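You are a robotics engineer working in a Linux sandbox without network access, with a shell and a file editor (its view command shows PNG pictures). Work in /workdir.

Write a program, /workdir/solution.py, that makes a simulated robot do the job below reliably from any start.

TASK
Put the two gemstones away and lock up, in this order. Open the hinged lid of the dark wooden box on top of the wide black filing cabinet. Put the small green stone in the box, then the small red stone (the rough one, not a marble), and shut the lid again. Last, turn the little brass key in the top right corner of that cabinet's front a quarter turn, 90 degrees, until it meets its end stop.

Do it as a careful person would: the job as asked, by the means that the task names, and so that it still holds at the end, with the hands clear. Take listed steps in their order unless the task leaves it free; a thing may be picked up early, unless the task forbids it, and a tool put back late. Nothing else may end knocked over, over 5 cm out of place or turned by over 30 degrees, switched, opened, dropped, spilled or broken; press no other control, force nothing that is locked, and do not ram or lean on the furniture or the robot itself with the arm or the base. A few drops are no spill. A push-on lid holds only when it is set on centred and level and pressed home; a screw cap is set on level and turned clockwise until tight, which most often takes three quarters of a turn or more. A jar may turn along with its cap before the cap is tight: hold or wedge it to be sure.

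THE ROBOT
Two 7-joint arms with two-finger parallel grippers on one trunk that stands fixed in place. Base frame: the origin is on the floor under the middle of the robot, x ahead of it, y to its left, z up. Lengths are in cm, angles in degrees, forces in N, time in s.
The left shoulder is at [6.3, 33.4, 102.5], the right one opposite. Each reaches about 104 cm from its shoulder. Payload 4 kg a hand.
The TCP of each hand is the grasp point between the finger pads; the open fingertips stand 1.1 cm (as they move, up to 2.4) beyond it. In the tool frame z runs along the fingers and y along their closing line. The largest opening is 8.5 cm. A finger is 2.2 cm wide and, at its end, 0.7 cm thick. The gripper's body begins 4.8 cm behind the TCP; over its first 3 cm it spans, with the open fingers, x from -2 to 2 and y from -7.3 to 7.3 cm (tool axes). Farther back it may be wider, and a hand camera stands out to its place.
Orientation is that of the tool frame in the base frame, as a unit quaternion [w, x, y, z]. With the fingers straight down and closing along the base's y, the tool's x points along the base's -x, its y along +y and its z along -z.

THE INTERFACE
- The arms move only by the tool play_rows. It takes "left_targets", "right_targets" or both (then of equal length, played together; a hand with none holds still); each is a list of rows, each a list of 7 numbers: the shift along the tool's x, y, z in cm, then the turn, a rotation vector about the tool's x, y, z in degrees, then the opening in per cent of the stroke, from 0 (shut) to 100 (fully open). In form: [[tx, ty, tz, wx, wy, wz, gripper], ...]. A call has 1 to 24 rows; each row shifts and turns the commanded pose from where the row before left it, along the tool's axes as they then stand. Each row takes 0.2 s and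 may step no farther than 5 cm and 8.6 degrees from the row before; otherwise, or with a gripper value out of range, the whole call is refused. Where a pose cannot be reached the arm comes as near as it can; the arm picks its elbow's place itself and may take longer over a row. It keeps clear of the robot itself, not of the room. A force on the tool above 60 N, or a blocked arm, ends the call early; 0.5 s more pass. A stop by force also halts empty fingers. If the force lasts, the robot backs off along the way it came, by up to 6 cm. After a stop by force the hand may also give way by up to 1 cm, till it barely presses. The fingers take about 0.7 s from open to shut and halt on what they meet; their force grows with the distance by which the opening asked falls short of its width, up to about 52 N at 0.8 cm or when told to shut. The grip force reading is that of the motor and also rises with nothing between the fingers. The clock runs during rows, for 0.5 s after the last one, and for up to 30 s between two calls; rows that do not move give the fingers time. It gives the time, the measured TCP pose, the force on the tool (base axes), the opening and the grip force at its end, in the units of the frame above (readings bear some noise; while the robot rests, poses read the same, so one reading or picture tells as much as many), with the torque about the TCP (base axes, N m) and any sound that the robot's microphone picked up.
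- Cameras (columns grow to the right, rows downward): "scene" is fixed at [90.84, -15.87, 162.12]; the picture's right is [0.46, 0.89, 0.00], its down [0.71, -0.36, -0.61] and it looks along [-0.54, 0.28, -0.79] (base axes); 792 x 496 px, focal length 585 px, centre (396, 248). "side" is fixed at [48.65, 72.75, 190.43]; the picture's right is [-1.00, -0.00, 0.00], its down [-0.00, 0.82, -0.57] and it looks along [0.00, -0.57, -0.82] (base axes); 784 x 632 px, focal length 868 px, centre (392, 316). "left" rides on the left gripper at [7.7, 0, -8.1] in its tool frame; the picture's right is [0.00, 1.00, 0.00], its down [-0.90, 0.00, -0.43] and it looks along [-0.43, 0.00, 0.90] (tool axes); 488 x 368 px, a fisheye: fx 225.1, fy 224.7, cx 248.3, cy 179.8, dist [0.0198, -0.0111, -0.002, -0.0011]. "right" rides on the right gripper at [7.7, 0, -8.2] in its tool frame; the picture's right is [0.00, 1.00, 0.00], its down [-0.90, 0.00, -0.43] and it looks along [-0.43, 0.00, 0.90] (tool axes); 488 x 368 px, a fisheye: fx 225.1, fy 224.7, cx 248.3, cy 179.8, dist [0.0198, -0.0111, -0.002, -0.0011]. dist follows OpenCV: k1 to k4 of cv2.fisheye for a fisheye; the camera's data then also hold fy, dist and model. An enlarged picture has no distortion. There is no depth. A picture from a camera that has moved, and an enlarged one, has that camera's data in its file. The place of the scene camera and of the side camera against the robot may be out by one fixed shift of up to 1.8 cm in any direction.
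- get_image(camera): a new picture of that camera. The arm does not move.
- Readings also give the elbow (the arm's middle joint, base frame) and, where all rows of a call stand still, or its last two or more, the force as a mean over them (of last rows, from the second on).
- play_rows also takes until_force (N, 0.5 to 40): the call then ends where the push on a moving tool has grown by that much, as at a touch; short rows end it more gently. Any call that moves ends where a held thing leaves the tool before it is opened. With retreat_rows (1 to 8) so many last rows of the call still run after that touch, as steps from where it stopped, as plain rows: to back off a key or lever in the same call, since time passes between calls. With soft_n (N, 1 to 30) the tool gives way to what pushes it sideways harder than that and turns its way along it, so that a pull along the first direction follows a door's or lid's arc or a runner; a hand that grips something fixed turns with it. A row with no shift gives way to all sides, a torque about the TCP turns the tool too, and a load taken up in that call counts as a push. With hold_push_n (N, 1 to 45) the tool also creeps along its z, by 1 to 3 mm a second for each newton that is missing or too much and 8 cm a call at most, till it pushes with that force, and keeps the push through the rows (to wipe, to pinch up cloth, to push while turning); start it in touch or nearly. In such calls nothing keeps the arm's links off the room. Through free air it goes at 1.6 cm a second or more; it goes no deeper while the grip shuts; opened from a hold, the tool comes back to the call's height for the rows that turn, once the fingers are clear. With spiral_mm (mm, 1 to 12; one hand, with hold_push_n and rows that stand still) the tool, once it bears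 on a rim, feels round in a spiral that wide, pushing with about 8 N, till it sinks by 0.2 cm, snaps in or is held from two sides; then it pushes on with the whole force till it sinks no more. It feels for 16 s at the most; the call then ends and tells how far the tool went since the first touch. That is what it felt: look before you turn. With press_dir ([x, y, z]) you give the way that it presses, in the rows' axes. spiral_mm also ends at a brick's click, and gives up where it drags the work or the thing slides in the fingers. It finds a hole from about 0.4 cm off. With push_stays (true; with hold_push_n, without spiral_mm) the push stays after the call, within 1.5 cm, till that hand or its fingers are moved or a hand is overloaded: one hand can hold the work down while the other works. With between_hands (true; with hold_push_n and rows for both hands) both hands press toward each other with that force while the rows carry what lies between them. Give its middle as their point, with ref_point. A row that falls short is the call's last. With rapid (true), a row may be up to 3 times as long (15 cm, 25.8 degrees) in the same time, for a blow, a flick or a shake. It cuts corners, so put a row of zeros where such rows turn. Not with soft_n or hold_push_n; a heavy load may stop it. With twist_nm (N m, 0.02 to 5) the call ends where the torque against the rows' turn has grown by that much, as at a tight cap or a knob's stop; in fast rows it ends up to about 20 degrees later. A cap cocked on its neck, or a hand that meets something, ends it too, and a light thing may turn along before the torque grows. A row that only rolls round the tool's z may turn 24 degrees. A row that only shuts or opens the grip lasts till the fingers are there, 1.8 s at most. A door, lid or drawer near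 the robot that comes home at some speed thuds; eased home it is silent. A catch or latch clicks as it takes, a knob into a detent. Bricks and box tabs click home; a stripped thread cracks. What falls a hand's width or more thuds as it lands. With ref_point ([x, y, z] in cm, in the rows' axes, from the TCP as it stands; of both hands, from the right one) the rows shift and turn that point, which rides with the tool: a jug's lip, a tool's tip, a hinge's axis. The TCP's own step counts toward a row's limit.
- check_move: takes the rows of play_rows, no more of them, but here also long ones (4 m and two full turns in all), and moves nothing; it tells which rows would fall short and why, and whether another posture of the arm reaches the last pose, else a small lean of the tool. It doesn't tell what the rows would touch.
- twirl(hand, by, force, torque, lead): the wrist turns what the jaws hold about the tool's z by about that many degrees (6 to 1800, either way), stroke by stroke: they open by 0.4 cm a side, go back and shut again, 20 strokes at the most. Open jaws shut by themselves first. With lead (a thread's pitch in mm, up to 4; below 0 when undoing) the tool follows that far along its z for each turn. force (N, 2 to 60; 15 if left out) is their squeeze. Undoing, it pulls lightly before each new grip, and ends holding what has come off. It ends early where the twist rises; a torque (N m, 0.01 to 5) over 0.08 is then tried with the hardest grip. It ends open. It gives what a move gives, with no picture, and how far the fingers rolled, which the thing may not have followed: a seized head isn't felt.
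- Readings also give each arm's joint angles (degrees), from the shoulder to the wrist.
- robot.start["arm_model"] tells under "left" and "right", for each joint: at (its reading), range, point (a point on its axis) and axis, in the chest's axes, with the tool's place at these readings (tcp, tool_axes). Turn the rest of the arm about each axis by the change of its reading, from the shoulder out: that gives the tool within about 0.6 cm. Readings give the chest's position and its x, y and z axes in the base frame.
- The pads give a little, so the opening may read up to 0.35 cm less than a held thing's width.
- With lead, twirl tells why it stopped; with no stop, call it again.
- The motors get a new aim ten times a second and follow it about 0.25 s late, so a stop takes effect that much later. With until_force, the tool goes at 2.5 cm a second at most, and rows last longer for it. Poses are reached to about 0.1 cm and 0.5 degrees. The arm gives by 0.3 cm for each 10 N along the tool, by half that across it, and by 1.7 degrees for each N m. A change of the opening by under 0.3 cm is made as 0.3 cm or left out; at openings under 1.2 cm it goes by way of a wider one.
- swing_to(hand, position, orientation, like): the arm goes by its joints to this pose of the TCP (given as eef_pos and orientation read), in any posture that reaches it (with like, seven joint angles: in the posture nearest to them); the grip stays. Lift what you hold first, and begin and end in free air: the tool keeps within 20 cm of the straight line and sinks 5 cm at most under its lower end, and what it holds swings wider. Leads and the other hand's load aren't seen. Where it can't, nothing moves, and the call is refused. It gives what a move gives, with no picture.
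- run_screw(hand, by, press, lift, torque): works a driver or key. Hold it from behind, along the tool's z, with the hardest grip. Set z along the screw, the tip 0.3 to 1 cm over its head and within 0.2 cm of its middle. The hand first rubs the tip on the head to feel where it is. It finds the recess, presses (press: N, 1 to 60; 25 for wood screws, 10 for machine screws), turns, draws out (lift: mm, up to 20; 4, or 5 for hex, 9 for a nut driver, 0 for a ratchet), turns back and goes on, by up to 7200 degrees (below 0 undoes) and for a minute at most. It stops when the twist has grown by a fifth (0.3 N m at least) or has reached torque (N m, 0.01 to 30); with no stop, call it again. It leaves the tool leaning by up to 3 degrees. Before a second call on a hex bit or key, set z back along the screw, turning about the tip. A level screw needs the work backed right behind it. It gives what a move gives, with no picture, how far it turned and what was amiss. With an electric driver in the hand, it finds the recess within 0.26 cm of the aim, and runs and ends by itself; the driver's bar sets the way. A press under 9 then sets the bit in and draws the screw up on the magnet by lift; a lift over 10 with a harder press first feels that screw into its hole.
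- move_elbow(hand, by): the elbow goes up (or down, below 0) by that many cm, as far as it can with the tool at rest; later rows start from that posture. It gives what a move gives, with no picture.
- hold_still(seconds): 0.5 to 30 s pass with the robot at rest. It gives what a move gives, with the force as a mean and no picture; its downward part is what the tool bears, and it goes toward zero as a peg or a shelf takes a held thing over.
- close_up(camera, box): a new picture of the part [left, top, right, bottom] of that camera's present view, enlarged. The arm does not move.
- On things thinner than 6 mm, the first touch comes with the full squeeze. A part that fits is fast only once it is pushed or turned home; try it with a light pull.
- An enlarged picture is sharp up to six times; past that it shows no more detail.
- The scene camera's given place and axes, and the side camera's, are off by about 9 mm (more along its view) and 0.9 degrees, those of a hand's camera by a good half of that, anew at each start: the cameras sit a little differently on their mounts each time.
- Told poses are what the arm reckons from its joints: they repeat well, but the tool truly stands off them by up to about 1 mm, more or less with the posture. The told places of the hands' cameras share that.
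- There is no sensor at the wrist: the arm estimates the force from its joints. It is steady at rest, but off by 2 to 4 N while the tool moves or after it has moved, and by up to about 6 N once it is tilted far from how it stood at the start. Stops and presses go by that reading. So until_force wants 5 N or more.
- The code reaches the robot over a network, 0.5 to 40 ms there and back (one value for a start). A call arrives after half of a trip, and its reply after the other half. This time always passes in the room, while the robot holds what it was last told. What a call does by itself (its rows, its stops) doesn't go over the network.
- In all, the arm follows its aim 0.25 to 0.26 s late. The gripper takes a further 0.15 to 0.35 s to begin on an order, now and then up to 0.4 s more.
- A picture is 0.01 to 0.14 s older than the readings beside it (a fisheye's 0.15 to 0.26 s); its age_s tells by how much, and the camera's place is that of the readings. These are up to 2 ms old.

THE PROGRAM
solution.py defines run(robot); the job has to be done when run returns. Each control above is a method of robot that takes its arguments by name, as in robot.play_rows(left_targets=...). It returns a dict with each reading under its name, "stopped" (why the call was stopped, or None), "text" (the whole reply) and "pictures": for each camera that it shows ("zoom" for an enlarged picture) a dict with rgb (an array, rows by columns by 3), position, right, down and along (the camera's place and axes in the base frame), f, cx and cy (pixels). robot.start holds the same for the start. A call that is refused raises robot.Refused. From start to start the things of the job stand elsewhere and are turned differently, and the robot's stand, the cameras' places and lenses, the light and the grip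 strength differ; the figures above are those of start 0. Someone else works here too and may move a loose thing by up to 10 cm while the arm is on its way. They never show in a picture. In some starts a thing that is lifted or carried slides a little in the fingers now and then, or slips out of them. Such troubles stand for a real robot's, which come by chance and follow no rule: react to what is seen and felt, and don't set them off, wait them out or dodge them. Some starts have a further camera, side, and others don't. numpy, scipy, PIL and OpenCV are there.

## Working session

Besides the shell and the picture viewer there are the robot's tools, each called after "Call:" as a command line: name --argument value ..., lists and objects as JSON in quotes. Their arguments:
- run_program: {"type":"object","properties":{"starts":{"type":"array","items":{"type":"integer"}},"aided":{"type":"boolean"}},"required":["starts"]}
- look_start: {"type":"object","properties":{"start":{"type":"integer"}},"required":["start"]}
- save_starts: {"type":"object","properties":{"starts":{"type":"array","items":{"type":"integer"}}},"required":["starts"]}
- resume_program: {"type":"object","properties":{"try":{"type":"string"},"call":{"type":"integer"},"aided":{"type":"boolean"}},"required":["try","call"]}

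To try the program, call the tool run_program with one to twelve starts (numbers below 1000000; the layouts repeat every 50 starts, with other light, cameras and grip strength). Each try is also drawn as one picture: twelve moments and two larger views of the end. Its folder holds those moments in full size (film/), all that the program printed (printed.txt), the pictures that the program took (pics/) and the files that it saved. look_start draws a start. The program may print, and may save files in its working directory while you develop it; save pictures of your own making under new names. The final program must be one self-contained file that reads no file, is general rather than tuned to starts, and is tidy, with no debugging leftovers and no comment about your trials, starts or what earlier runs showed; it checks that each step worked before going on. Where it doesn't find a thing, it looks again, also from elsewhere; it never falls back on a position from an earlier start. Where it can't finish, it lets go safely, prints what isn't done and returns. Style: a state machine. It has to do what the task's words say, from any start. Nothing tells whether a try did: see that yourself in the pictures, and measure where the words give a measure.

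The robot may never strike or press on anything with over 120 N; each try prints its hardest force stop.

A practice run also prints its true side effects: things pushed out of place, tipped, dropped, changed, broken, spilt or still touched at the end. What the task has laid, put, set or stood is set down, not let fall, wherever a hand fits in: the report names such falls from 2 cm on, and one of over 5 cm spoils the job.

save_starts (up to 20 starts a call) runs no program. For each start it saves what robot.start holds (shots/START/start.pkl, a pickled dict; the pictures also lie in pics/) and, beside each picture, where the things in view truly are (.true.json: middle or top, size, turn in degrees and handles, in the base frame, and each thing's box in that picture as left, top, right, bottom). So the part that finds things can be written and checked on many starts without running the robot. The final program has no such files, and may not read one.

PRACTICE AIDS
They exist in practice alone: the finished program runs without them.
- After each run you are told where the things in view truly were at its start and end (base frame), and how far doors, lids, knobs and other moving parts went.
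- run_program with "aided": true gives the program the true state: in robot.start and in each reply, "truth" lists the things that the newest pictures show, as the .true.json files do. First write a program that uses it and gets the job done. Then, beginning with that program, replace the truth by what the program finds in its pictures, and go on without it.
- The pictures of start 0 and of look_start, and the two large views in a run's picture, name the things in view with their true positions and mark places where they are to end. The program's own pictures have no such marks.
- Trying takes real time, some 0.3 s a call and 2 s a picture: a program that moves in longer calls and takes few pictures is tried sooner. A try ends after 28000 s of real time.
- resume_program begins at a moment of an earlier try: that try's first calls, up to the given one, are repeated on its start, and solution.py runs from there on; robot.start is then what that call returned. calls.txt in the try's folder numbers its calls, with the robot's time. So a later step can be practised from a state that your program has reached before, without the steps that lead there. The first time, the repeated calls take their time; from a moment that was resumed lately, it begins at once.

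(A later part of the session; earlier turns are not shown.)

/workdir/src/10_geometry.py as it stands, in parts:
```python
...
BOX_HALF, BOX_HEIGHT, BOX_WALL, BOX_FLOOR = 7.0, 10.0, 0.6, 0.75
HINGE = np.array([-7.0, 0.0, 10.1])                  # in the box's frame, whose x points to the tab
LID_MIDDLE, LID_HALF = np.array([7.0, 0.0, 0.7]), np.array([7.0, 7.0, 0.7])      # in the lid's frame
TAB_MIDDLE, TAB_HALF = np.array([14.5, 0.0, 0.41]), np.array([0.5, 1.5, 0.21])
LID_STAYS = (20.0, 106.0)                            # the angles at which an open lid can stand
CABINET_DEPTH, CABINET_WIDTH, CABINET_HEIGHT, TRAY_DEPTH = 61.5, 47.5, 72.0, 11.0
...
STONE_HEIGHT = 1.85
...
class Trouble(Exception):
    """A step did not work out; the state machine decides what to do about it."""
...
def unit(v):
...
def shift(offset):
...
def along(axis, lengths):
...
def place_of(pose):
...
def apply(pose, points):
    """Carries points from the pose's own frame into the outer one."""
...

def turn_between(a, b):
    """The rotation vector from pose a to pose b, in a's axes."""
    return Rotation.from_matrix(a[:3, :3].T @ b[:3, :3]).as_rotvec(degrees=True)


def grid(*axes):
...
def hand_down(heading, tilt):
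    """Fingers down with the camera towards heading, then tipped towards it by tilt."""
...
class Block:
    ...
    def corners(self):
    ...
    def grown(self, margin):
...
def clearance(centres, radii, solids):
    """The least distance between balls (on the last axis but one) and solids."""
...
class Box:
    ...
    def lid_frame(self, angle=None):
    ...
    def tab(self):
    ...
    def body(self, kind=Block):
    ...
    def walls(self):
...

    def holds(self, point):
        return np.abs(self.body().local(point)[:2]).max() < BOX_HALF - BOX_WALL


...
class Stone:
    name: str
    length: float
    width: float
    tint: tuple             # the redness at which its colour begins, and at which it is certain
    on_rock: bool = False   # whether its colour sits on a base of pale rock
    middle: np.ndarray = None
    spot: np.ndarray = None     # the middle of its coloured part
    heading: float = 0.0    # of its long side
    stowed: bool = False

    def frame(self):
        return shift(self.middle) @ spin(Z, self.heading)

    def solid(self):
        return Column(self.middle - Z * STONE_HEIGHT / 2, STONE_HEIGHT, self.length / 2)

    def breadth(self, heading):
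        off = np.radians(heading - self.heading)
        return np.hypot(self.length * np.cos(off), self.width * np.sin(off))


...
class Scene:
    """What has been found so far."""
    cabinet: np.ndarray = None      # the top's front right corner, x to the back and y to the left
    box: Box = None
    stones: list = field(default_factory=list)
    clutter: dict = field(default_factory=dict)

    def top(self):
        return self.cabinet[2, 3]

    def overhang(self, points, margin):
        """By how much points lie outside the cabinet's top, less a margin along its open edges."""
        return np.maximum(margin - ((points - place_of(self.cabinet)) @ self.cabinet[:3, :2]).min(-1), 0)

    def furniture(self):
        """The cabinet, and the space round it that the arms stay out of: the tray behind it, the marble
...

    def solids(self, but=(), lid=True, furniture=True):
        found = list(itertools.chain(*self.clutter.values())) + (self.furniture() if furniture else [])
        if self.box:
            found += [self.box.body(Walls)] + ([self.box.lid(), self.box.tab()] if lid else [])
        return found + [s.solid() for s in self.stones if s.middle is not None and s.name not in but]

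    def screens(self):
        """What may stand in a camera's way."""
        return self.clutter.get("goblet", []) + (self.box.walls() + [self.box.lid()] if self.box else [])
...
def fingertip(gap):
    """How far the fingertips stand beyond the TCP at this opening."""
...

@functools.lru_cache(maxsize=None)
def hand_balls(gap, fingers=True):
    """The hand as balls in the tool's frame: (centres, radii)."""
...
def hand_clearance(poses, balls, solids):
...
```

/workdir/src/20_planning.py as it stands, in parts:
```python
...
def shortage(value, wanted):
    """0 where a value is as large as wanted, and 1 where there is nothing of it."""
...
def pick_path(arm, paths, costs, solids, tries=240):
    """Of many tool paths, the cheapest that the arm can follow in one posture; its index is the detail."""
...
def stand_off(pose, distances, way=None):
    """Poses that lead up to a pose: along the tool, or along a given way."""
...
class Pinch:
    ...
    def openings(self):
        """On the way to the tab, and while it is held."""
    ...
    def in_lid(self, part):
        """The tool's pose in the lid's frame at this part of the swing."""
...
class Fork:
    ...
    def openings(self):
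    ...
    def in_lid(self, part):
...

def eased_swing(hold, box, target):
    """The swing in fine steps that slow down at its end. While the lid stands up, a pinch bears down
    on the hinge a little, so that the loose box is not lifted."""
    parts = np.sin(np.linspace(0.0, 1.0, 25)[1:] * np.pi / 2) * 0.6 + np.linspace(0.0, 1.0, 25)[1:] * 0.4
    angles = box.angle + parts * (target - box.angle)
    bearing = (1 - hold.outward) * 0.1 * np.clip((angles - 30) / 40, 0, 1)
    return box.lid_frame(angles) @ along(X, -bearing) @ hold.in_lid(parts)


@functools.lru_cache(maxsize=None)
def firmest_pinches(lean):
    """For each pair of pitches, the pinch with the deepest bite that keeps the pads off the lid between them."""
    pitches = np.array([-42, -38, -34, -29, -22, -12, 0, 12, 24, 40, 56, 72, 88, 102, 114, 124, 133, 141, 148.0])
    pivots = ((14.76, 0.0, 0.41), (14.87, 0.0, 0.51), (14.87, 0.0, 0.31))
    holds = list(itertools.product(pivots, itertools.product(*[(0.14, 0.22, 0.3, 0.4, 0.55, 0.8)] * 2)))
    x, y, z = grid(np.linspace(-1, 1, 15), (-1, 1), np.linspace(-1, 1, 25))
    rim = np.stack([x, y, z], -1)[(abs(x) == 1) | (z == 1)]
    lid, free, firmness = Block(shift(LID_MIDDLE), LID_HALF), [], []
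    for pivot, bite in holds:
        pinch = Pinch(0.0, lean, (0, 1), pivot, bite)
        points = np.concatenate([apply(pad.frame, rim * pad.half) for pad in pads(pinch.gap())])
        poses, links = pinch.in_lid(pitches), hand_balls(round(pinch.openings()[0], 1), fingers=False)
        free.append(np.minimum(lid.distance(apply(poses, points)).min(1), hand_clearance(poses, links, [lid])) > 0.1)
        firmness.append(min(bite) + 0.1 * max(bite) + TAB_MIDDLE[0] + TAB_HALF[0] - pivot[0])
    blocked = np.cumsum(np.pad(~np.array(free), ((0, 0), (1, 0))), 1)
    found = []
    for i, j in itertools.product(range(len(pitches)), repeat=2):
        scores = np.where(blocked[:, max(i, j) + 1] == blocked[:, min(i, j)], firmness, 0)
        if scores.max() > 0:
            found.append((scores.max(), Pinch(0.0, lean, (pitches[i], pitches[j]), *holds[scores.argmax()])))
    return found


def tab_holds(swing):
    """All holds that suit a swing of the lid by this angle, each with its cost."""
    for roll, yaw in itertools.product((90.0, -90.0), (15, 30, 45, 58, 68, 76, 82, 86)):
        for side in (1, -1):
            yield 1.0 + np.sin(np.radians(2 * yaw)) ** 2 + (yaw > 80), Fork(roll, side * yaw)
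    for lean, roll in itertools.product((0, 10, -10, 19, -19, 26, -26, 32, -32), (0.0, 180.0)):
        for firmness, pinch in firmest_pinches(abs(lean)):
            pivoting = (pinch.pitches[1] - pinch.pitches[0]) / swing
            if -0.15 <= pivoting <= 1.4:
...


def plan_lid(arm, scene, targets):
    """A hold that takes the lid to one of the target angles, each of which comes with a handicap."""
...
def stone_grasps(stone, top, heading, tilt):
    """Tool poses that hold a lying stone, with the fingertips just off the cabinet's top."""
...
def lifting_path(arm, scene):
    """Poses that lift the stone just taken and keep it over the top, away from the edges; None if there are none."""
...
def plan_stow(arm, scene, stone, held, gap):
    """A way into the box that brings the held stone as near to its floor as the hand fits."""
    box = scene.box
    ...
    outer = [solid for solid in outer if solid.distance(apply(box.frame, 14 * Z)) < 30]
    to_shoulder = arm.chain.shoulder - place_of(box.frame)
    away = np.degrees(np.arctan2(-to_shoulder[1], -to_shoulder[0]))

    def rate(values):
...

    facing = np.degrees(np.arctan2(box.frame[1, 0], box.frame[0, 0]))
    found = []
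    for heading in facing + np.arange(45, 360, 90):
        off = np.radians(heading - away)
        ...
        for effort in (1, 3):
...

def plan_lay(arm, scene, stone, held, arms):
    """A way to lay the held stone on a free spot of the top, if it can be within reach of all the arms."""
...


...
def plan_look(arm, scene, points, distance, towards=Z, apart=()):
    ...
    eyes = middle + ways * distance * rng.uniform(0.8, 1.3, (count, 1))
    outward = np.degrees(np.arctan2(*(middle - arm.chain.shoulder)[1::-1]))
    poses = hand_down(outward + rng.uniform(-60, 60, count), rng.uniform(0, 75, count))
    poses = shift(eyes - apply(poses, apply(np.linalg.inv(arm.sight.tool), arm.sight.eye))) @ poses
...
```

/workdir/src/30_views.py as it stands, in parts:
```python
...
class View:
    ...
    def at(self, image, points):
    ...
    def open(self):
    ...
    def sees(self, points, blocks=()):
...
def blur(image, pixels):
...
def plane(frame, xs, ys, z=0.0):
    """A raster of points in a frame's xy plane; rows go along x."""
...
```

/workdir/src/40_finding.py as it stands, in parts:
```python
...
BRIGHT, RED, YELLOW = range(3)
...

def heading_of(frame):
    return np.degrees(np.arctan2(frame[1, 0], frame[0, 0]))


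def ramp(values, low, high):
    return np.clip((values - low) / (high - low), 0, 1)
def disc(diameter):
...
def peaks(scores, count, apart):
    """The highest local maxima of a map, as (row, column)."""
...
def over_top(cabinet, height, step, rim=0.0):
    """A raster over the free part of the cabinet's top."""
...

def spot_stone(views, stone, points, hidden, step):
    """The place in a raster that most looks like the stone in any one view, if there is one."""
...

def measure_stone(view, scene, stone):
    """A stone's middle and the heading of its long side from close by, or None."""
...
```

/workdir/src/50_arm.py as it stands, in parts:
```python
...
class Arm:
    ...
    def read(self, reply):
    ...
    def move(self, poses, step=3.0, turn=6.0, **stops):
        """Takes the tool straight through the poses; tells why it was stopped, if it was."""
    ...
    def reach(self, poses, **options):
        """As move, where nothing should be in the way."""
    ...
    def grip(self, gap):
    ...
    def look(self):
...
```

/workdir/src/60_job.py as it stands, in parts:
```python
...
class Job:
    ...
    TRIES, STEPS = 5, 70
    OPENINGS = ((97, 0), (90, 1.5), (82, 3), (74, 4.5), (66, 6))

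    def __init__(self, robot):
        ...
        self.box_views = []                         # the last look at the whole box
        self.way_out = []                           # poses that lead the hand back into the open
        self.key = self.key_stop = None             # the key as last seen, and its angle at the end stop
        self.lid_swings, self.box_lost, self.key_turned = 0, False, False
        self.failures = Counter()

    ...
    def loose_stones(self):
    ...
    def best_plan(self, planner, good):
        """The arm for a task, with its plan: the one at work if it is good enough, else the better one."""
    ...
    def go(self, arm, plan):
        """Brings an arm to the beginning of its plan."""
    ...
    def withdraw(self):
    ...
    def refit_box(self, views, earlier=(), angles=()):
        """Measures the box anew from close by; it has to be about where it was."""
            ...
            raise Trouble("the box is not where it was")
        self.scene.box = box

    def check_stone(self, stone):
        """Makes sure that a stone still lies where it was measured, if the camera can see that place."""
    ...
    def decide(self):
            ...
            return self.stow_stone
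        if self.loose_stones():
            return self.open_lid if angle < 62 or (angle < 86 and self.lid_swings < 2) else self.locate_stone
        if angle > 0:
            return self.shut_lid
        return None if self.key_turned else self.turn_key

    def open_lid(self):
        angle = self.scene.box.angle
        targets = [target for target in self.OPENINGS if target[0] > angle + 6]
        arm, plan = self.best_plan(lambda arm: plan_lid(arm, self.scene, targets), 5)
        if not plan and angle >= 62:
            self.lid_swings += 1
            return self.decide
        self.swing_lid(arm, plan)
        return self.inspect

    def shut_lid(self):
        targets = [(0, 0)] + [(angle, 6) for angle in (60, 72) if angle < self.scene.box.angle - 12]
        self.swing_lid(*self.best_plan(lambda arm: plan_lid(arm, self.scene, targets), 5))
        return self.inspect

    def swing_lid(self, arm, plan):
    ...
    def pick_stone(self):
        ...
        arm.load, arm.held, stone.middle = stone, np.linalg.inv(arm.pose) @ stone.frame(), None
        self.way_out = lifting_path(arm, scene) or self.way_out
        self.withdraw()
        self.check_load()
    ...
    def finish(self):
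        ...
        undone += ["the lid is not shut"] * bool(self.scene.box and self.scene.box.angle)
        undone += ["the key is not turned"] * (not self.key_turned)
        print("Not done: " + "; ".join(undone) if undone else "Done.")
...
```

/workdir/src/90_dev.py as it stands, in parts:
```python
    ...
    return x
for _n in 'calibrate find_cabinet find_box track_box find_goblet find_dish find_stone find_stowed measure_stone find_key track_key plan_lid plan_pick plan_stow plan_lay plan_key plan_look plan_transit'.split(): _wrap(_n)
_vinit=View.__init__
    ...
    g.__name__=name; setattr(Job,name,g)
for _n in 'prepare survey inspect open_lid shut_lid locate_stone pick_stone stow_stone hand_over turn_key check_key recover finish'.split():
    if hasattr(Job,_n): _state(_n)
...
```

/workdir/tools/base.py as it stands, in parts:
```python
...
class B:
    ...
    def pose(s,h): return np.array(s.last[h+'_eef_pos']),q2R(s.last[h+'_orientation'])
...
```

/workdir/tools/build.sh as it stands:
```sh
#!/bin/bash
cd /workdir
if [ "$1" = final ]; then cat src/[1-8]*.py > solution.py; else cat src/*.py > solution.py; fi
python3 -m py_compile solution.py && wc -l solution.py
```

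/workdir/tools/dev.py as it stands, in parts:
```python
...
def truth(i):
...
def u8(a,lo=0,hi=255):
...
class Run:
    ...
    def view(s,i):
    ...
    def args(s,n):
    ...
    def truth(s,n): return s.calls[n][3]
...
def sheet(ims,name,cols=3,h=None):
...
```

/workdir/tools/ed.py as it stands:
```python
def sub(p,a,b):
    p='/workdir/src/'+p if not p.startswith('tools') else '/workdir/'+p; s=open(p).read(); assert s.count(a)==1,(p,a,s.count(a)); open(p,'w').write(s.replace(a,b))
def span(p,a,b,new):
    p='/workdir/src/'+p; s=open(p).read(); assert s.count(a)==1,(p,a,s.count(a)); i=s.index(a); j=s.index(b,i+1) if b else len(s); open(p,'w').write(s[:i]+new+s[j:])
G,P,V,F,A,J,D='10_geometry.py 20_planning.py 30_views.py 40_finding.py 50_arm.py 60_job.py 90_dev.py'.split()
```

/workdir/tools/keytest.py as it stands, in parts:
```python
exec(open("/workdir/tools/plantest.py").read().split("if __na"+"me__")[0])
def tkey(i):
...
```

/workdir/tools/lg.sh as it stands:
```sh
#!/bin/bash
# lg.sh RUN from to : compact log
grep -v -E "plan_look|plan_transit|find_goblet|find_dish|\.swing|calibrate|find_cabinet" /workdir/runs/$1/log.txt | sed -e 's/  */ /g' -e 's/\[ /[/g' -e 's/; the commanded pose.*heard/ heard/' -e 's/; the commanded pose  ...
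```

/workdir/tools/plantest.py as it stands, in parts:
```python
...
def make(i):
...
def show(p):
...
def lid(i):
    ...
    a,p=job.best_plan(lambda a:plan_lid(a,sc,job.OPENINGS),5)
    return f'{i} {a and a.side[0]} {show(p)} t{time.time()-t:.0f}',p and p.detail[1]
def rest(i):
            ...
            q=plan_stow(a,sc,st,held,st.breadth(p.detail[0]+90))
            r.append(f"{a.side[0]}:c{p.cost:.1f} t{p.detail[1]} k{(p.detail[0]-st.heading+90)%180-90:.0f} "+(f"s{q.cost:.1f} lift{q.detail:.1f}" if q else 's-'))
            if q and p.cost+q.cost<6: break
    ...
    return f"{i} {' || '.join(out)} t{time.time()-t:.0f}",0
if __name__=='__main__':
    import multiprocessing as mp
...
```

```bash
cd /workdir; grep -h "thud" runs/01[12]_*/log.txt | sed -e 's/  */ /g' | cut -c1-170 | head -30; grep -c . runs/011_start9/calls.txt; tools/lg.sh 011_start9 1 400 | grep -A10 SHUT_LID | tail -5
```

```text
 245.3 #146 .rows r 24 g33 F [-2.8, 1.5, 2.0] T [0.25, -0.04, -0.45] gap 3.0 16.8 heard: thud
 264.1 #159 .rows r 24 g15 F [-3.9, -0.4, -2.4] T [0.78, -0.4, -0.29] gap 1.27 0.1 heard: thud
 367.0 #171 .rows r 24 g34 F [2.3, 0.0, 4.0] T [-0.33, 0.17, 0.2] gap 3.04 18.4 heard: thud
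 198.6 #124 .rows r 24 g15 F [-1.4, 2.3, 2.0] T [0.24, 0.41, -0.29] gap 1.31 0.1 heard: thud
 232.7 #134 .rows r 24 g33 F [-2.5, -2.7, 8.4] T [-0.14, -0.29, -0.13] gap 3.0 19.6 heard: thud
 212.7 #128 .rows r 24 g33 F [-0.9, -0.7, 3.8] T [-0.36, 0.04, 0.11] gap 3.0 17.4 heard: thud
 257.6 #159 .rows r 24 g15 F [4.3, -1.4, 0.1] T [0.04, 0.09, 0.11] gap 1.28 0.1 heard: thud
 222.9 #134 .rows r 24 g33 F [-0.5, 0.7, 0.6] T [-0.03, -0.07, 0.08] gap 3.0 16.8 heard: thud
 213.3 #128 .rows r 24 g34 F [2.8, 0.1, -0.2] T [0.49, 0.38, 0.21] gap 3.03 20.3 heard: thud
 184.7 #119 .rows r 24 g33 F [-0.2, -0.3, 2.7] T [0.01, 0.0, -0.03] gap 3.0 18.7 heard: thud
 214.9 #127 .rows r 24 g34 F [0.7, -2.1, 2.6] T [0.45, 0.09, 0.17] gap 3.03 20.7 heard: thud
 221.7 #131 .rows r 24 g33 F [-3.0, -0.9, 5.7] T [-0.33, -0.09, -0.13] gap 2.94 16.9 heard: thud
 317.6 #168 .rows r 24 g32 F [0.9, -3.4, 0.8] T [0.33, 0.05, 0.32] gap 2.6 0.1 stopped in row 16 (right hand): the held thing left the tool; the commanded pose is now th 
235
 232.3 #134 .rows r 9 g49 F [0.3, 0.7, 0.4] T [-0.11, 0.0, 0.09] gap 4.22 0.1 
 233.6 #135 .rows r 1 g33 F [0.2, 0.4, 0.6] T [-0.09, 0.0, 0.05] gap 3.0 17.1 
 238.9 #136 .rows r 24 g33 F [1.6, 1.9, 3.1] T [-0.1, 0.13, -0.11] gap 3.0 17.3 
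 240.1 #137 .rows r 1 g49 F [0.4, 2.1, 2.3] T [-0.19, 0.12, -0.06] gap 4.16 0.1 
 241.0 #138 .rows r 2 g49 F [-0.9, 2.2, -0.4] T [-0.13, -0.12, -0.18] gap 4.16 0.0 
```

```bash
cd /workdir; cat > /tmp/e.py <<'EOF'
exec(open('/workdir/tools/ed.py').read())
span(P,"def eased_swing(","@functools.lru_cache(maxsize=None)\ndef firmest",'''def eased_swing(hold, box, target):
    """The swing in fine steps, which get very short where the lid comes home. While the lid stands up,
    a pinch bears down on the hinge a little, so that the loose box is not lifted."""
    angles = np.linspace(box.angle, target or 6.0, 25)[1:]
    if not target:
        angles = np.append(angles, np.linspace(5.0, 0.0, 16))
    bearing = (1 - hold.outward) * 0.1 * np.clip((angles - 30) / 40, 0, 1)
    return box.lid_frame(angles) @ along(X, -bearing) @ hold.in_lid((angles - box.angle) / (target - box.angle))


''')
sub(P,"(0, 10, -10, 19, -19, 26, -26, 32, -32)","(0, 10, -10, 19, -19, 26, -26)")
sub(G,'''    box: Box = None
    stones''','''    box: Box = None
    lid_unsure: bool = False        # whether the lid may stand at any angle
    stones''')
sub(G,'''            found += [self.box.body(Walls)] + ([self.box.lid(), self.box.tab()] if lid else [])
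''','''            found += [self.box.body(Walls)]
        if self.box and lid:
            boxes = [Box(self.box.frame, angle) for angle in range(0, 101, 20)] if self.lid_unsure else [self.box]
            found += [part for box in boxes for part in (box.lid(), box.tab())]
''')
sub(J,"        self.scene.box = box\n\n","        self.scene.box, self.scene.lid_unsure = box, False\n\n")
sub(J,'''        self.lid_swings += 1
        stopped = arm.move(eased_swing(hold, self.scene.box, target))
        self.way_out = [shift(place_of(path[-1]) - place_of(path[-2])) @ arm.pose]
        if stopped:
            self.way_out = [arm.pose @ along(Z, -5)]
            raise Trouble(f"the lid did not follow ({stopped})")
        arm.grip(hold.openings()[0])
        self.scene.box = replace(self.scene.box, angle=float(target))
        self.withdraw()
''','''        box, self.scene.lid_unsure = self.scene.box, True
        self.lid_swings += 1
        stopped = arm.move(eased_swing(hold, box, target))
        x, _, z = apply(np.linalg.inv(box.frame), place_of(arm.pose)) - HINGE
        self.scene.box = replace(box, angle=np.degrees(np.arctan2(z, x)).clip(0, 100) if stopped else float(target))
        off = arm.pose @ along(Z, -4.5) if stopped else shift(place_of(path[-1]) - place_of(path[-2])) @ arm.pose
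        self.way_out = [off]
        if stopped:
            raise Trouble(f"the lid did not follow ({stopped})")
        arm.grip(hold.openings()[0])
        self.withdraw()
''')
EOF
python3 /tmp/e.py
cat > tools/handy.py <<'EOF'
exec(open("/workdir/tools/plantest.py").read().split("if __na"+"me__")[0])
def rate_box(job,sc):
    a,p=job.best_plan(lambda a:plan_lid(a,sc,job.OPENINGS[:2]),5)
    s2=replace(sc,box=replace(sc.box,angle=float(p.detail[1] if p else 97)))
    st=sc.stones[1]; g=stone_grasps(st,72,st.heading,0.)
    q=plan_stow(job.right,s2,st,np.linalg.inv(g)@st.frame(),3.1)
    return f"{a and a.side[0]} {show(p)} | "+(f"s{q.cost:.1f} lift{q.detail:.1f}" if q else 's-')
def one(i):
    job,sc=make(i); t=time.time()
    d=np.linalg.norm((place_of(sc.box.frame)-job.right.chain.shoulder)[:2])
    return f"{i} d{d:.0f} h{heading_of(sc.box.frame):.0f} "+rate_box(job,sc)+f" t{time.time()-t:.0f}"
if __name__=='__main__':
    import multiprocessing as mp
    for l in mp.Pool(2).imap(one,[int(x) for x in sys.argv[1:]] or range(40)): print(l,flush=True)
EOF
python3 tools/handy.py | sort -k2
```

```text
2 d58 h92 r c0.9 to97 PINCH r0 l0 p[ 0. 12.] b(0.55, 0.8) | s1.4 lift0.1 t1
4 d61 h-171 r c1.7 to97 PINCH r180 l0 p[ 12. 114.] b(0.4, 0.4) | s0.9 lift0.0 t1
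34 d61 h58 r c1.7 to97 PINCH r0 l0 p[-12.  56.] b(0.4, 0.4) | s1.5 lift0.0 t1
19 d62 h-28 r c1.3 to97 PINCH r180 l0 p[-12.  12.] b(0.55, 0.8) | s1.0 lift0.0 t1
21 d64 h-1 r c1.8 to97 PINCH r0 l0 p[-12.  72.] b(0.4, 0.4) | s1.3 lift0.1 t1
24 d64 h-8 r c1.6 to97 PINCH r0 l0 p[-12.  56.] b(0.4, 0.4) | s1.4 lift0.1 t1
32 d65 h-117 r c1.2 to97 PINCH r0 l0 p[ 88. 114.] b(0.8, 0.55) | s0.8 lift0.0 t1
33 d65 h-49 r c1.4 to97 PINCH r0 l10 p[ 0. 12.] b(0.55, 0.8) | s1.2 lift0.0 t1
15 d65 h-88 r c1.3 to97 PINCH r0 l0 p[ 88. 114.] b(0.8, 0.55) | s0.9 lift0.1 t1
16 d66 h160 r c1.2 to97 PINCH r0 l0 p[ 88. 114.] b(0.8, 0.55) | s0.8 lift0.0 t1
9 d66 h29 r c1.8 to97 PINCH r0 l0 p[-12.  72.] b(0.4, 0.4) | s1.1 lift0.0 t1
11 d67 h-80 r c2.4 to97 FORK r90 y-15 | s1.1 lift0.1 t1
29 d67 h129 r c2.3 to97 PINCH r180 l0 p[ 88. 114.] b(0.8, 0.55) | s0.8 lift0.0 t1
22 d67 h32 r c1.9 to97 PINCH r0 l0 p[-12.  72.] b(0.4, 0.4) | s1.2 lift0.0 t1
0 d68 h-77 r c2.4 to97 PINCH r0 l0 p[ 72. 124.] b(0.8, 0.3) | s1.1 lift0.1 t1
6 d69 h-7 r c1.9 to97 PINCH r180 l10 p[-12.  12.] b(0.55, 0.8) | s1.3 lift0.0 t1
20 d70 h-36 r c1.6 to97 PINCH r180 l10 p[-12.  12.] b(0.55, 0.8) | s1.1 lift0.0 t1
23 d71 h-1 r c4.6 to97 PINCH r180 l10 p[-22.  40.] b(0.22, 0.55) | s1.2 lift0.1 t2
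31 d71 h162 r c2.0 to97 PINCH r0 l0 p[ 72. 124.] b(0.8, 0.3) | s0.8 lift0.0 t1
37 d71 h43 r c2.9 to97 PINCH r180 l0 p[-22.  12.] b(0.22, 0.8) | s1.2 lift0.1 t1
8 d74 h-2 r c3.0 to97 PINCH r0 l0 p[-22.  56.] b(0.22, 0.55) | s1.2 lift0.1 t1
12 d74 h96 r c1.6 to97 PINCH r0 l-10 p[-12.  12.] b(0.55, 0.8) | s1.3 lift0.0 t1
13 d75 h-119 r c3.0 to97 PINCH r0 l0 p[ 88. 133.] b(0.8, 0.3) | s1.0 lift0.1 t1
27 d75 h-89 r c2.9 to97 FORK r90 y-30 | s1.1 lift0.0 t1
38 d75 h120 r c2.8 to97 FORK r-90 y30 | s1.0 lift0.0 t1
17 d76 h4 r c4.3 to97 PINCH r0 l0 p[-22.  72.] b(0.22, 0.55) | s1.4 lift0.0 t2
39 d77 h-109 r c3.9 to97 FORK r90 y-58 | s1.2 lift0.1 t1
7 d77 h-116 r c4.0 to97 FORK r90 y-58 | s0.9 lift0.0 t1
10 d77 h176 r c3.0 to97 PINCH r0 l0 p[ 72. 133.] b(0.8, 0.3) | s1.1 lift0.0 t1
30 d78 h-178 r c3.4 to97 PINCH r180 l0 p[ 24. 133.] b(0.55, 0.3) | s1.4 lift0.1 t1
1 d78 h109 r c3.4 to97 FORK r-90 y45 | s1.2 lift0.1 t1
28 d78 h82 r c2.3 to97 PINCH r0 l-19 p[-12.  12.] b(0.55, 0.8) | s1.5 lift0.1 t1
36 d79 h-94 r c3.7 to97 FORK r90 y-68 | s1.1 lift0.1 t1
26 d79 h1 r c5.4 to97 PINCH r180 l10 p[-29.  24.] b(0.22, 0.8) | s2.8 lift0.1 t2
25 d81 h-164 r c4.2 to90 PINCH r180 l0 p[ 24. 124.] b(0.55, 0.3) | s1.8 lift0.2 t1
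14 d83 h6 None None | s15.6 lift3.9 t5
35 d83 h85 r c4.1 to97 PINCH r0 l-19 p[-22.  12.] b(0.22, 0.8) | s3.3 lift0.4 t1
18 d84 h92 r c6.4 to97 PINCH r0 l-26 p[-12.  12.] b(0.4, 0.55) | s4.7 lift0.7 t2
3 d87 h146 r c9.9 to90 FORK r-90 y82 | s5.3 lift0.9 t4
5 d87 h82 r c10.6 to97 PINCH r0 l-26 p[-29.  12.] b(0.22, 0.22) | s5.3 lift1.0 t2
```

```bash
cd /workdir; cat > /tmp/e.py <<'EOF'
exec(open('/workdir/tools/ed.py').read())
sub(P,'''def plan_lay(arm''','''def box_effort(arm, scene):
    """How awkward it is for an arm to open the box where it stands, and to lay a stone in it."""
    lid, stone = plan_lid(arm, scene, LID_OPENINGS[:2]), replace(scene.stones[-1], middle=Z * STONE_HEIGHT / 2)
    held = np.linalg.inv(stone_grasps(stone, 0.0, stone.heading, 0.0)) @ stone.frame()
    stow = plan_stow(arm, replace(scene, box=Box(scene.box.frame, LID_OPENINGS[0][0])), stone, held, stone.width)
    return sum(min(plan.cost, 15) if plan else 15 for plan in (lid, stow))


def handier_place(arm, scene):
    """A free place nearer to the robot for a box that is hard to reach, or None if it is best left alone."""
    best, least = None, box_effort(arm, scene) - 2
    others = replace(scene, box=None).things()
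    for distance in (4, 6, 8, 10) if least > 5 else ():
        box = Box(along(scene.cabinet[:3, 0], -distance) @ scene.box.frame)
        room = clearance(apply(box.frame, BOX_SKIN), 0.0, others)
        if room < 1.5 or scene.overhang(place_of(box.frame), 4) > scene.overhang(place_of(scene.box.frame), 4) + 0.3:
            break
        effort = box_effort(arm, replace(scene, box=box)) + distance / 8 + 3 * shortage(room, 5)
        if effort < least:
            best, least = box.frame, effort
    return best


def plan_slide(arm, scene, goal):
    """A way to slide the shut box to a place, with the spread fingertips pressed on the trailing half of its lid."""
    box, gap = scene.box, 6.0
    centres, radii = hand_balls(gap)
    touch = apply(box.lid().frame, LID_HALF * Z) - 3 * unit(place_of(goal) - place_of(box.frame))
    heading, tilt = grid(bearing(touch - arm.chain.shoulder) + np.arange(-60, 61, 15), np.arange(0, 61, 10))
    poses = hand_down(heading, tilt)
    lowest = (apply(poses, centres)[..., 2] - radii).min(1)
    poses = shift(touch - apply(poses, fingertip(gap) * Z) * [1, 1, 0] - lowest[:, None] * Z) @ poses
    paths = np.concatenate([stand_off(poses, [7, 0.3], Z), stand_off(goal @ np.linalg.inv(box.frame) @ poses, [0.3, 7], Z)], 1)
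    room = hand_clearance(paths, (centres, radii), scene.solids(lid=False)).min(1)
    costs = np.where(room > 0.8, ((tilt - 25) / 30) ** 2 + 4 * shortage(room, 2.5), np.inf)
    plan = pick_path(arm, paths, costs, scene.solids())
    return plan and replace(plan, gap=gap)


def plan_lay(arm''')
sub(P,'''    to_shoulder = arm.chain.shoulder - place_of(box.frame)
    away = np.degrees(np.arctan2(-to_shoulder[1], -to_shoulder[0]))
''','''    away = bearing(place_of(box.frame) - arm.chain.shoulder)
''')
sub(P,'''    facing = np.degrees(np.arctan2(box.frame[1, 0], box.frame[0, 0]))
    found = []
    for heading in facing + np''','''    found = []
    for heading in heading_of(box.frame) + np''')
sub(P,'''    outward = np.degrees(np.arctan2(*(middle - arm.chain.shoulder)[1::-1]))
    poses = hand_down(outward + rng''','''    poses = hand_down(bearing(middle - arm.chain.shoulder) + rng''')
sub(P,"    bearing = (1 - hold.outward)","    sink = (1 - hold.outward)")
sub(P,"along(X, -bearing)","along(X, -sink)")
sub(F,'''def heading_of(frame):
    return np.degrees(np.arctan2(frame[1, 0], frame[0, 0]))


''','')
sub(G,'''def turn_between(a, b):''','''def bearing(way):
    return np.degrees(np.arctan2(way[1], way[0]))


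def heading_of(frame):
    return bearing(frame[:, 0])


def turn_between(a, b):''')
sub(G,'''LID_STAYS =''','''LID_OPENINGS = ((97, 0), (90, 1.5), (82, 3), (74, 4.5), (66, 6))     # angles to open it to, with their handicaps
LID_STAYS =''')
sub(J,"    OPENINGS = ((97, 0), (90, 1.5), (82, 3), (74, 4.5), (66, 6))\n","")
sub(J,"in self.OPENINGS","in LID_OPENINGS")
sub(G,'''    def solids(self, but=(), lid=True, furniture=True):
        found = list(itertools.chain(*self.clutter.values())) + (self.furniture() if furniture else [])
''','''    def things(self, but=()):
        """What stands on the top besides the box."""
        stones = [stone.solid() for stone in self.stones if stone.middle is not None and stone.name not in but]
        return [*itertools.chain(*self.clutter.values()), *stones]

    def solids(self, but=(), lid=True, furniture=True):
        found = self.things(but) + (self.furniture() if furniture else [])
''')
sub(G,"        return found + [s.solid() for s in self.stones if s.middle is not None and s.name not in but]\n","        return found\n")
sub(P,"    others = replace(scene, box=None).things()\n","")
sub(P,"room = clearance(apply(box.frame, BOX_SKIN), 0.0, others)","room = clearance(np.linspace(box.body().corners(), box.lid().corners(), 5).reshape(-1, 3), 0.0, scene.things())")
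sub(G,'''    def holds(self, point):''','''    def skin(self):
        """Points on the sides of the shut box."""
        x, y, z = grid(*[np.linspace(-BOX_HALF, BOX_HALF, 8)] * 2, np.linspace(1, BOX_HEIGHT + 1.5, 3))
        return apply(self.frame, np.stack([x, y, z], -1)[np.maximum(abs(x), abs(y)) == BOX_HALF])

    def holds(self, point):''')
sub(P,"clearance(np.linspace(box.body().corners(), box.lid().corners(), 5).reshape(-1, 3), 0.0, scene.things())","clearance(box.skin(), 0.0, scene.things())")
# job
sub(J,'''        self.way_out = []                           # poses''','''        self.box_home = None                        # where it stood before it was touched
        self.way_out = []                           # poses''')
sub(J,"        self.lid_swings, self.box_lost, self.key_turned = 0, False, False\n","        self.lid_swings, self.box_slides, self.box_lost, self.key_turned = 0, 0, False, False\n")
sub(J,"        self.scene.box, self.scene.lid_unsure = box, False\n","""        self.scene.box, self.scene.lid_unsure = box, False
        if not self.lid_swings and not self.box_slides:
            self.box_home = box.frame

    def box_astray(self):
        \"\"\"Whether the box stands so far from its home that it should be put back.\"\"\"
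        off = np.linalg.inv(self.box_home) @ self.scene.box.frame
        return np.linalg.norm(place_of(off)) > 2.5 or abs(heading_of(off)) > 15
""")
sub(J,'''        if self.loose_stones():
            return self.open_lid if''','''        if self.loose_stones() and not self.lid_swings and self.box_slides < 2 and not self.box_astray():
            return self.fetch_box
        if self.loose_stones():
            return self.open_lid if''')
sub(J,'''        return None if self.key_turned else self.turn_key

''','''        if self.box_astray() and self.box_slides < 5:
            return self.return_box
        return None if self.key_turned else self.turn_key

    def fetch_box(self):
        """Draws a box that is hard to reach a little nearer."""
        place = handier_place(self.right, self.scene)
        return self.open_lid if place is None else self.slide_box(place)

    def return_box(self):
        return self.slide_box(self.box_home)

    def slide_box(self, place):
        arm, plan = self.best_plan(lambda arm: plan_slide(arm, self.scene, place), 5)
        self.box_slides += 1
        self.go(arm, plan)
        self.refit_box([arm.look()], self.box_views)
        self.way_out = [plan.poses[0]]
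        arm.reach(plan.poses[1:2], step=1.0, until_force=12)
        arm.move([arm.pose] * 7 + [plan.poses[2]], step=0.65, turn=3.0, hold_push_n=12 + 2 * self.box_slides,
                 press_dir=(-Z @ arm.pose[:3, :3]).tolist())
        self.way_out = [along(Z, 7) @ arm.pose]
        self.scene.box = Box(place)
        self.withdraw()
        return self.inspect

''')
sub(J,'''        undone += ["the key is''','''        undone += ["the box is not back in its place"] * bool(self.box_home is not None and self.box_astray())
        undone += ["the key is''')
sub(D,"plan_lid plan_pick","handier_place plan_slide plan_lid plan_pick")
sub(D,"inspect open_lid","inspect fetch_box return_box open_lid")
EOF
python3 /tmp/e.py; sed -i 's/job.OPENINGS/LID_OPENINGS/' tools/*.py
cat > tools/slidetest.py <<'EOF'
exec(open("/workdir/tools/plantest.py").read().split("if __na"+"me__")[0])
_be=box_effort; E=[]
def box_effort(a,s):
    E.append(round(float(_be(a,s)),1)); return E[-1]
def one(i):
    job,sc=make(i); t=time.time(); E.clear()
    g=handier_place(job.right,sc); s=f'{i} {E}'
    if g is not None:
        p=plan_slide(job.right,sc,g); home=sc.box.frame; s+=f' by {place_of(g)-place_of(home)} c{p and p.cost}'
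        sc.box=Box(g); p=plan_slide(job.right,sc,home); s+=f' back c{p and p.cost}'
        a,p=job.best_plan(lambda a:plan_lid(a,sc,LID_OPENINGS),5); s+=' '+str(show(p))
    return s+f' t{time.time()-t:.0f}'
if __name__=='__main__':
    import multiprocessing as mp
    for l in mp.Pool(2).imap(one,[int(x) for x in sys.argv[1:]] or range(40)): print(l,flush=True)
EOF
python3 tools/slidetest.py 3 5 14 18 23 25 26 35 17
```

```text
3 [15.7, 5.9, 4.8, 4.8, 5.3] by [-8.  0.  0.] c2.1126008640069447 back c1.3296611096356181 c3.8 to97 FORK r-90 y68 t10
5 [16.4, 10.5, 7.2, 5.0, 4.0] by [-10.   0.   0.] c2.1870424872836134 back c1.4925182333104146 c2.6 to97 PINCH r0 l-19 p[-12.  12.] b(0.55, 0.8) t7
14 [30.0, 9.4, 5.9, 4.8, 4.6] by [-10.   0.   0.] c1.7684124224726883 back c1.5129499154981816 c3.1 to97 PINCH r0 l0 p[-22.  72.] b(0.22, 0.55) t9
18 [11.1, 5.1, 4.3, 3.8] by [-6.  0.  0.] c1.0811641671999446 back c0.5425952967302439 c2.6 to97 PINCH r0 l-19 p[-12.  12.] b(0.55, 0.8) t5
23 [5.9] t2
25 [6.3] t1
26 [8.7, 5.4, 4.5, 4.3, 4.3] by [-8.  0.  0.] c1.6091092604337214 back c0.6307856023866283 c3.1 to97 PINCH r0 l0 p[-22.  72.] b(0.22, 0.55) t7
35 [6.4] t1
17 [5.6] t2
```

```bash
cd /workdir; tools/build.sh; tools/lg.sh 012_start3 52 62; cat > /tmp/v.py <<'EOF'
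exec(open('/workdir/tools/dev.py').read())
ims=[]
for d in '012_start3 012_start5 012_start18 012_start19 012_start23 012_start25 012_start26 012_start28'.split():
    R=Run(d); ns=[n for n,c in enumerate(R.calls) if c[0]=='find_stowed' and c[2][2][1]['name']=='green']
    seen=[n for n in ns if R.truth(n)['malachite stone']['centre'][2]>73.3]
    for n in (ns[0],seen[0],seen[-1]):
        vs,b,st=R.args(n); v=vs[1]
        inner=np.arange(-7,7,0.07); pts=plane(b.frame,inner,inner,BOX_FLOOR+1.0)
        im=u8(255*(v.at(v.rgb,pts)/160).clip(0,1)**.6); im[~v.sees(pts,b.walls()+[b.lid()])]//=2; ims.append(im)
sheet(ims,'a',6)
EOF
python3 /tmp/v.py
```

```text
2082 solution.py
 134.4 #72 .rows r 4 g0 F [0.1, -1.3, 2.7] T [0.3, 0.24, 0.18] gap 2.55 53.2 
 138.3 #73 .rows r 17 g0 F [1.2, -1.0, 0.2] T [0.17, 0.26, -0.01] gap 2.55 53.4 
 139.5 #74 .rows r 1 g40 F [1.1, -1.3, 0.6] T [0.05, 0.2, 0.02] gap 3.46 0.1 
 141.3 #75 .rows r 6 g40 F [0.8, -0.2, 0.4] T [0.02, 0.25, 0.01] gap 3.46 0.0 
 141.3 #75 INSPECT
 144.2 #77 .rows r 1 g100 F [1.0, -1.8, 1.3] T [0.13, 0.17, 0.15] gap 8.51 0.0 
 145.2 #80 track_box [18] Box true[90.3 -10.8 146. 81. ] err[0.2 -0.1 0.3 -0.7] tab[-0.03 -0.11 0.07] 2.1s score [0.89]
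 145.2 #80 find_stowed [19] None green true [90.1, -9.0, 73.6] -90.0 0.0s 
 145.2 #80 find_stowed [20] None red true [69.5, -3.7, 72.9] -73.0 0.0s 
 145.2 #80 LOCATE_STONE
 151.8 #83 find_stone [21] None green true [90.1, -9.0, 73.6] -90.0 0.0s 
```

View /workdir/view/a.jpg

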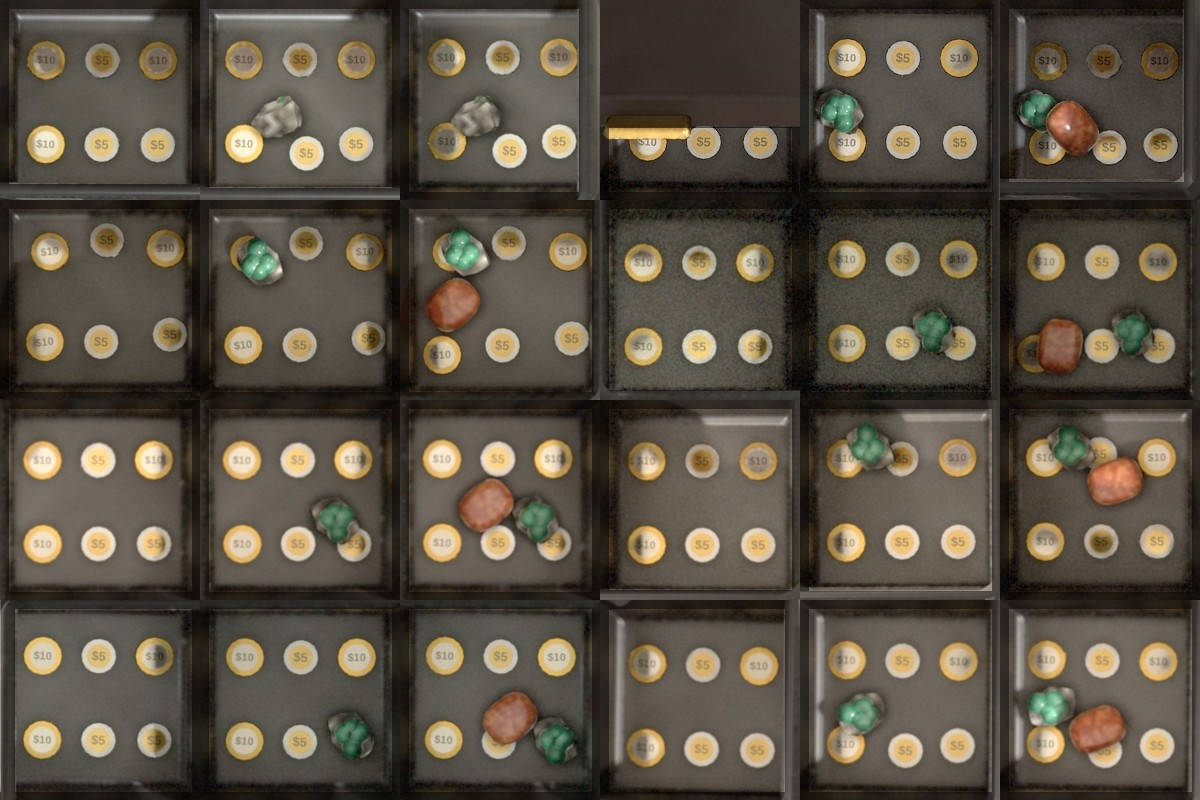

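```bash
cd /workdir; cat > /tmp/e.py <<'EOF'
exec(open('/workdir/tools/ed.py').read())
span(F,"def spot_stone(","def measure_stone(",'''def pallor(tones, seen, step):
    """By how much each place in a raster is paler than the ground round it."""
    bright = np.where(seen, tones[..., BRIGHT], np.median(tones[seen, BRIGHT]) if seen.any() else 0)
    return (bright - cv2.medianBlur((80 * bright).astype(np.uint8), int(9 / step) | 1) / 80) * seen


def colour_share(stone, tones, seen, step):
    return ramp(tones[..., RED], *stone.tint) * seen


def rock_share(stone, tones, seen, step):
    """The bare rock of a stone that lies upside down: pale and grey, with no coin's brass or other colour next to it."""
    coloured = blur(np.maximum(tones[..., RED], tones[..., YELLOW]), 0.12 / step) > 0.13
    return ramp(pallor(tones, seen, step), 0.04, 0.12) * (cv2.dilate(coloured.astype(np.uint8), disc(1.3 / step)) == 0)


def looks_of(stone):
    return (colour_share, rock_share) if stone.on_rock and stone.handled else (colour_share,)


def spot_stone(views, stone, points, shown, step):
    """The place in a raster that most looks like the stone, if there is one."""
    for share in looks_of(stone):
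        shares = [share(stone, view.at(view.tones, points), shown(view), step) for view in views]
        scores = np.sort([blur(each.astype(np.float32), 0.9 / step) for each in shares], 0)
        spots = peaks((scores[-1] > 0.35) * scores[-3:].sum(0), 1, 3)
        if spots:
            return points[spots[0]] + Z * (STONE_HEIGHT / 2 - 1.3)
    return None


def find_stone(views, scene, stone):
    """The middle of a stone that lies on the cabinet's top, outside the dish and the box."""
    points = over_top(scene.cabinet, 1.3, 0.25)
    free = clearance(points[..., None, :], 0.2, scene.clutter.get("dish", [])) > 0
    blocks = [scene.box.body().grown(0.3), scene.box.lid().grown(0.3)]
    return spot_stone(views, stone, points, lambda view: free & view.sees(points, blocks), 0.25)


def find_stowed(views, box, stone):
    """The middle of a stone that lies in the open box."""
    inner = np.arange(-6.2, 6.21, 0.1)
    points, screens = plane(box.frame, inner, inner, BOX_FLOOR + 1.3), box.walls() + [box.lid()]
    return spot_stone(views, stone, points, lambda view: view.sees(points, screens), 0.1)


def stone_outline(view, scene, stone):
    """The outline of a stone that lies about where it was last seen: its colour and the pale rock round that."""
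    step = 0.06
    points = plane(shift(stone.middle), *[np.arange(-6, 6, step)] * 2, -0.2)
    tones, seen = view.at(view.tones, points), view.sees(points, [scene.box.body(), scene.box.lid()])
    seen &= clearance(points[..., None, :], -0.5, scene.clutter.get("dish", [])) > 0
    coloured = blur((ramp(tones[..., RED], *stone.tint) * seen).astype(np.float32), 2.0) > 0.35
    count, labels, sizes, middles = cv2.connectedComponentsWithStats(coloured.astype(np.uint8))
    patch = 1 + sizes[1:, cv2.CC_STAT_AREA].argmax() if count > 1 else None
    if not patch or not 0.2 < sizes[patch, cv2.CC_STAT_AREA] * step ** 2 / (stone.length * stone.width) < 1.6:
        return None
    rows, columns = np.indices(seen.shape)
    radius = np.hypot(columns - middles[patch, 0], rows - middles[patch, 1]) * step
    beside = cv2.morphologyEx(np.where(seen, tones[..., BRIGHT], 9), cv2.MORPH_OPEN, disc(3.0 / step))
    pale = (tones[..., BRIGHT] - beside > 0.13) & (radius < 0.65 * stone.length) & seen & stone.on_rock
    mask = cv2.morphologyEx((pale | (labels == patch)).astype(np.uint8), cv2.MORPH_OPEN, disc(0.4 / step))
    outlines = cv2.findContours(mask, cv2.RETR_EXTERNAL, cv2.CHAIN_APPROX_NONE)[0]
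    hull = cv2.convexHull(max(outlines, key=cv2.contourArea))[:, 0]
    return points[hull[:, 1], hull[:, 0]] + 0.2 * Z


''')
sub(G,"    stowed: bool = False\n","    handled: bool = False   # whether it has been picked up, and so may lie any side up\n    stowed: bool = False\n")
sub(J,"        self.way_out = lifting_path(arm, scene) or self.way_out\n","        stone.handled = True\n        self.way_out = lifting_path(arm, scene) or self.way_out\n")
EOF
python3 /tmp/e.py; cat > tools/evalrock.py <<'EOF'
exec(open('/workdir/tools/dev.py').read())
def one(d):
    R=Run(d); out=[]
    for n,c in enumerate(R.calls):
        if c[0]!='find_stowed' or c[2][2][1]['name']!='green': continue
        vs,b,st=R.args(n); tr=np.array(R.truth(n)['malachite stone']['centre'])
        inner=np.arange(-6.2,6.21,0.1); pts=plane(b.frame,inner,inner,BOX_FLOOR+1.3); far=np.linalg.norm((pts-tr)[...,:2],axis=-1)>3
        S=[blur(rock_share(st,v.at(v.tones,pts),v.sees(pts,b.walls()+[b.lid()]),.1).astype(np.float32),9) for v in vs]
        C=[blur(colour_share(st,v.at(v.tones,pts),v.sees(pts,b.walls()+[b.lid()]),.1).astype(np.float32),9) for v in vs]
        s=f'{max(x[far].max() for x in S):.2f}'
        if (~far).any(): s+=f'[{S[0][~far].max():.2f} {S[1][~far].max():.2f} c{max(x[~far].max() for x in C):.2f}]'
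        out.append(s)
    return d+' '+' '.join(out[:7])
import multiprocessing as mp
for l in mp.Pool(2).imap(one,sys.argv[1:]): print(l)
EOF
python3 tools/evalrock.py $(ls runs | grep -E '^01[12]_')
```

```text
011_start10 0.84 0.85[0.61 0.55 c0.67] 0.85[0.57 0.52 c0.68] 0.81[0.73 0.64 c0.67]
011_start11 0.83 0.81 0.84[0.12 0.42 c0.64] 0.83[0.12 0.32 c0.64]
011_start12 0.72 0.72 0.77[0.67 0.60 c0.67] 0.71[0.52 0.52 c0.67]
011_start13 0.72 0.76[0.46 0.43 c0.63] 0.77[0.53 0.52 c0.66]
011_start15 0.88 0.84[0.09 0.43 c0.61] 0.85[0.11 0.50 c0.64]
011_start2 0.75 0.67[0.25 0.61 c0.62] 0.65[0.22 0.41 c0.64]
011_start6 0.65 0.50[0.52 0.56 c0.01] 0.39[0.52 0.59 c0.02] 0.49[0.38 0.57 c0.01] 0.55[0.53 0.44 c0.02] 0.44[0.56 0.54 c0.01]
011_start9 0.73 0.76[0.55 0.50 c0.71] 0.78[0.52 0.49 c0.73] 0.73[0.54 0.52 c0.70]
012_start18 0.67 0.80[0.54 0.56 c0.66] 0.81[0.74 0.40 c0.66]
012_start19 0.81 0.68[0.21 0.66 c0.68] 0.80[0.10 0.72 c0.58]
012_start23 0.72 0.78[0.55 0.68 c0.59] 0.74[0.44 0.69 c0.61]
012_start25 0.80 0.88[0.59 0.64 c0.60] 0.89[0.39 0.55 c0.57]
012_start26 0.70 0.68[0.42 0.68 c0.68] 0.68[0.26 0.64 c0.71]
012_start28 0.76 0.74[0.74 0.45 c0.66] 0.71[0.65 0.35 c0.63]
012_start3 0.81 0.82[0.58 0.56 c0.03] 0.77[0.56 0.53 c0.02] 0.78[0.55 0.53 c0.02] 0.79[0.50 0.52 c0.04] 0.80[0.56 0.53 c0.04]
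012_start5 0.55 0.67 0.70[0.53 0.32 c0.70] 0.67[0.41 0.29 c0.59] 0.62[0.43 0.31 c0.54]
```

```bash
cd /workdir; cat > /tmp/v.py <<'EOF'
exec(open('/workdir/tools/dev.py').read())
ims=[]
for d,n in (('012_start3',19),('011_start6',74),('012_start25',None)):
    R=Run(d); n=n or [n for n,c in enumerate(R.calls) if c[0]=='find_stowed'][0]
    vs,b,st=R.args(n)
    for v in vs:
        inner=np.arange(-6.2,6.21,0.1); pts=plane(b.frame,inner,inner,BOX_FLOOR+1.3); t=v.at(v.tones,pts); seen=v.sees(pts,b.walls()+[b.lid()])
        ims+=[u8(255*(v.at(v.rgb,pts)/160).clip(0,1)**.6),u8(pallor(t,seen,.1),-.3,.3),u8(t[...,YELLOW],-.1,.3),u8(rock_share(st,t,seen,.1),0,1)]
sheet(ims,'a',8,h=150)
EOF
python3 /tmp/v.py
```

```text
(no output)
```

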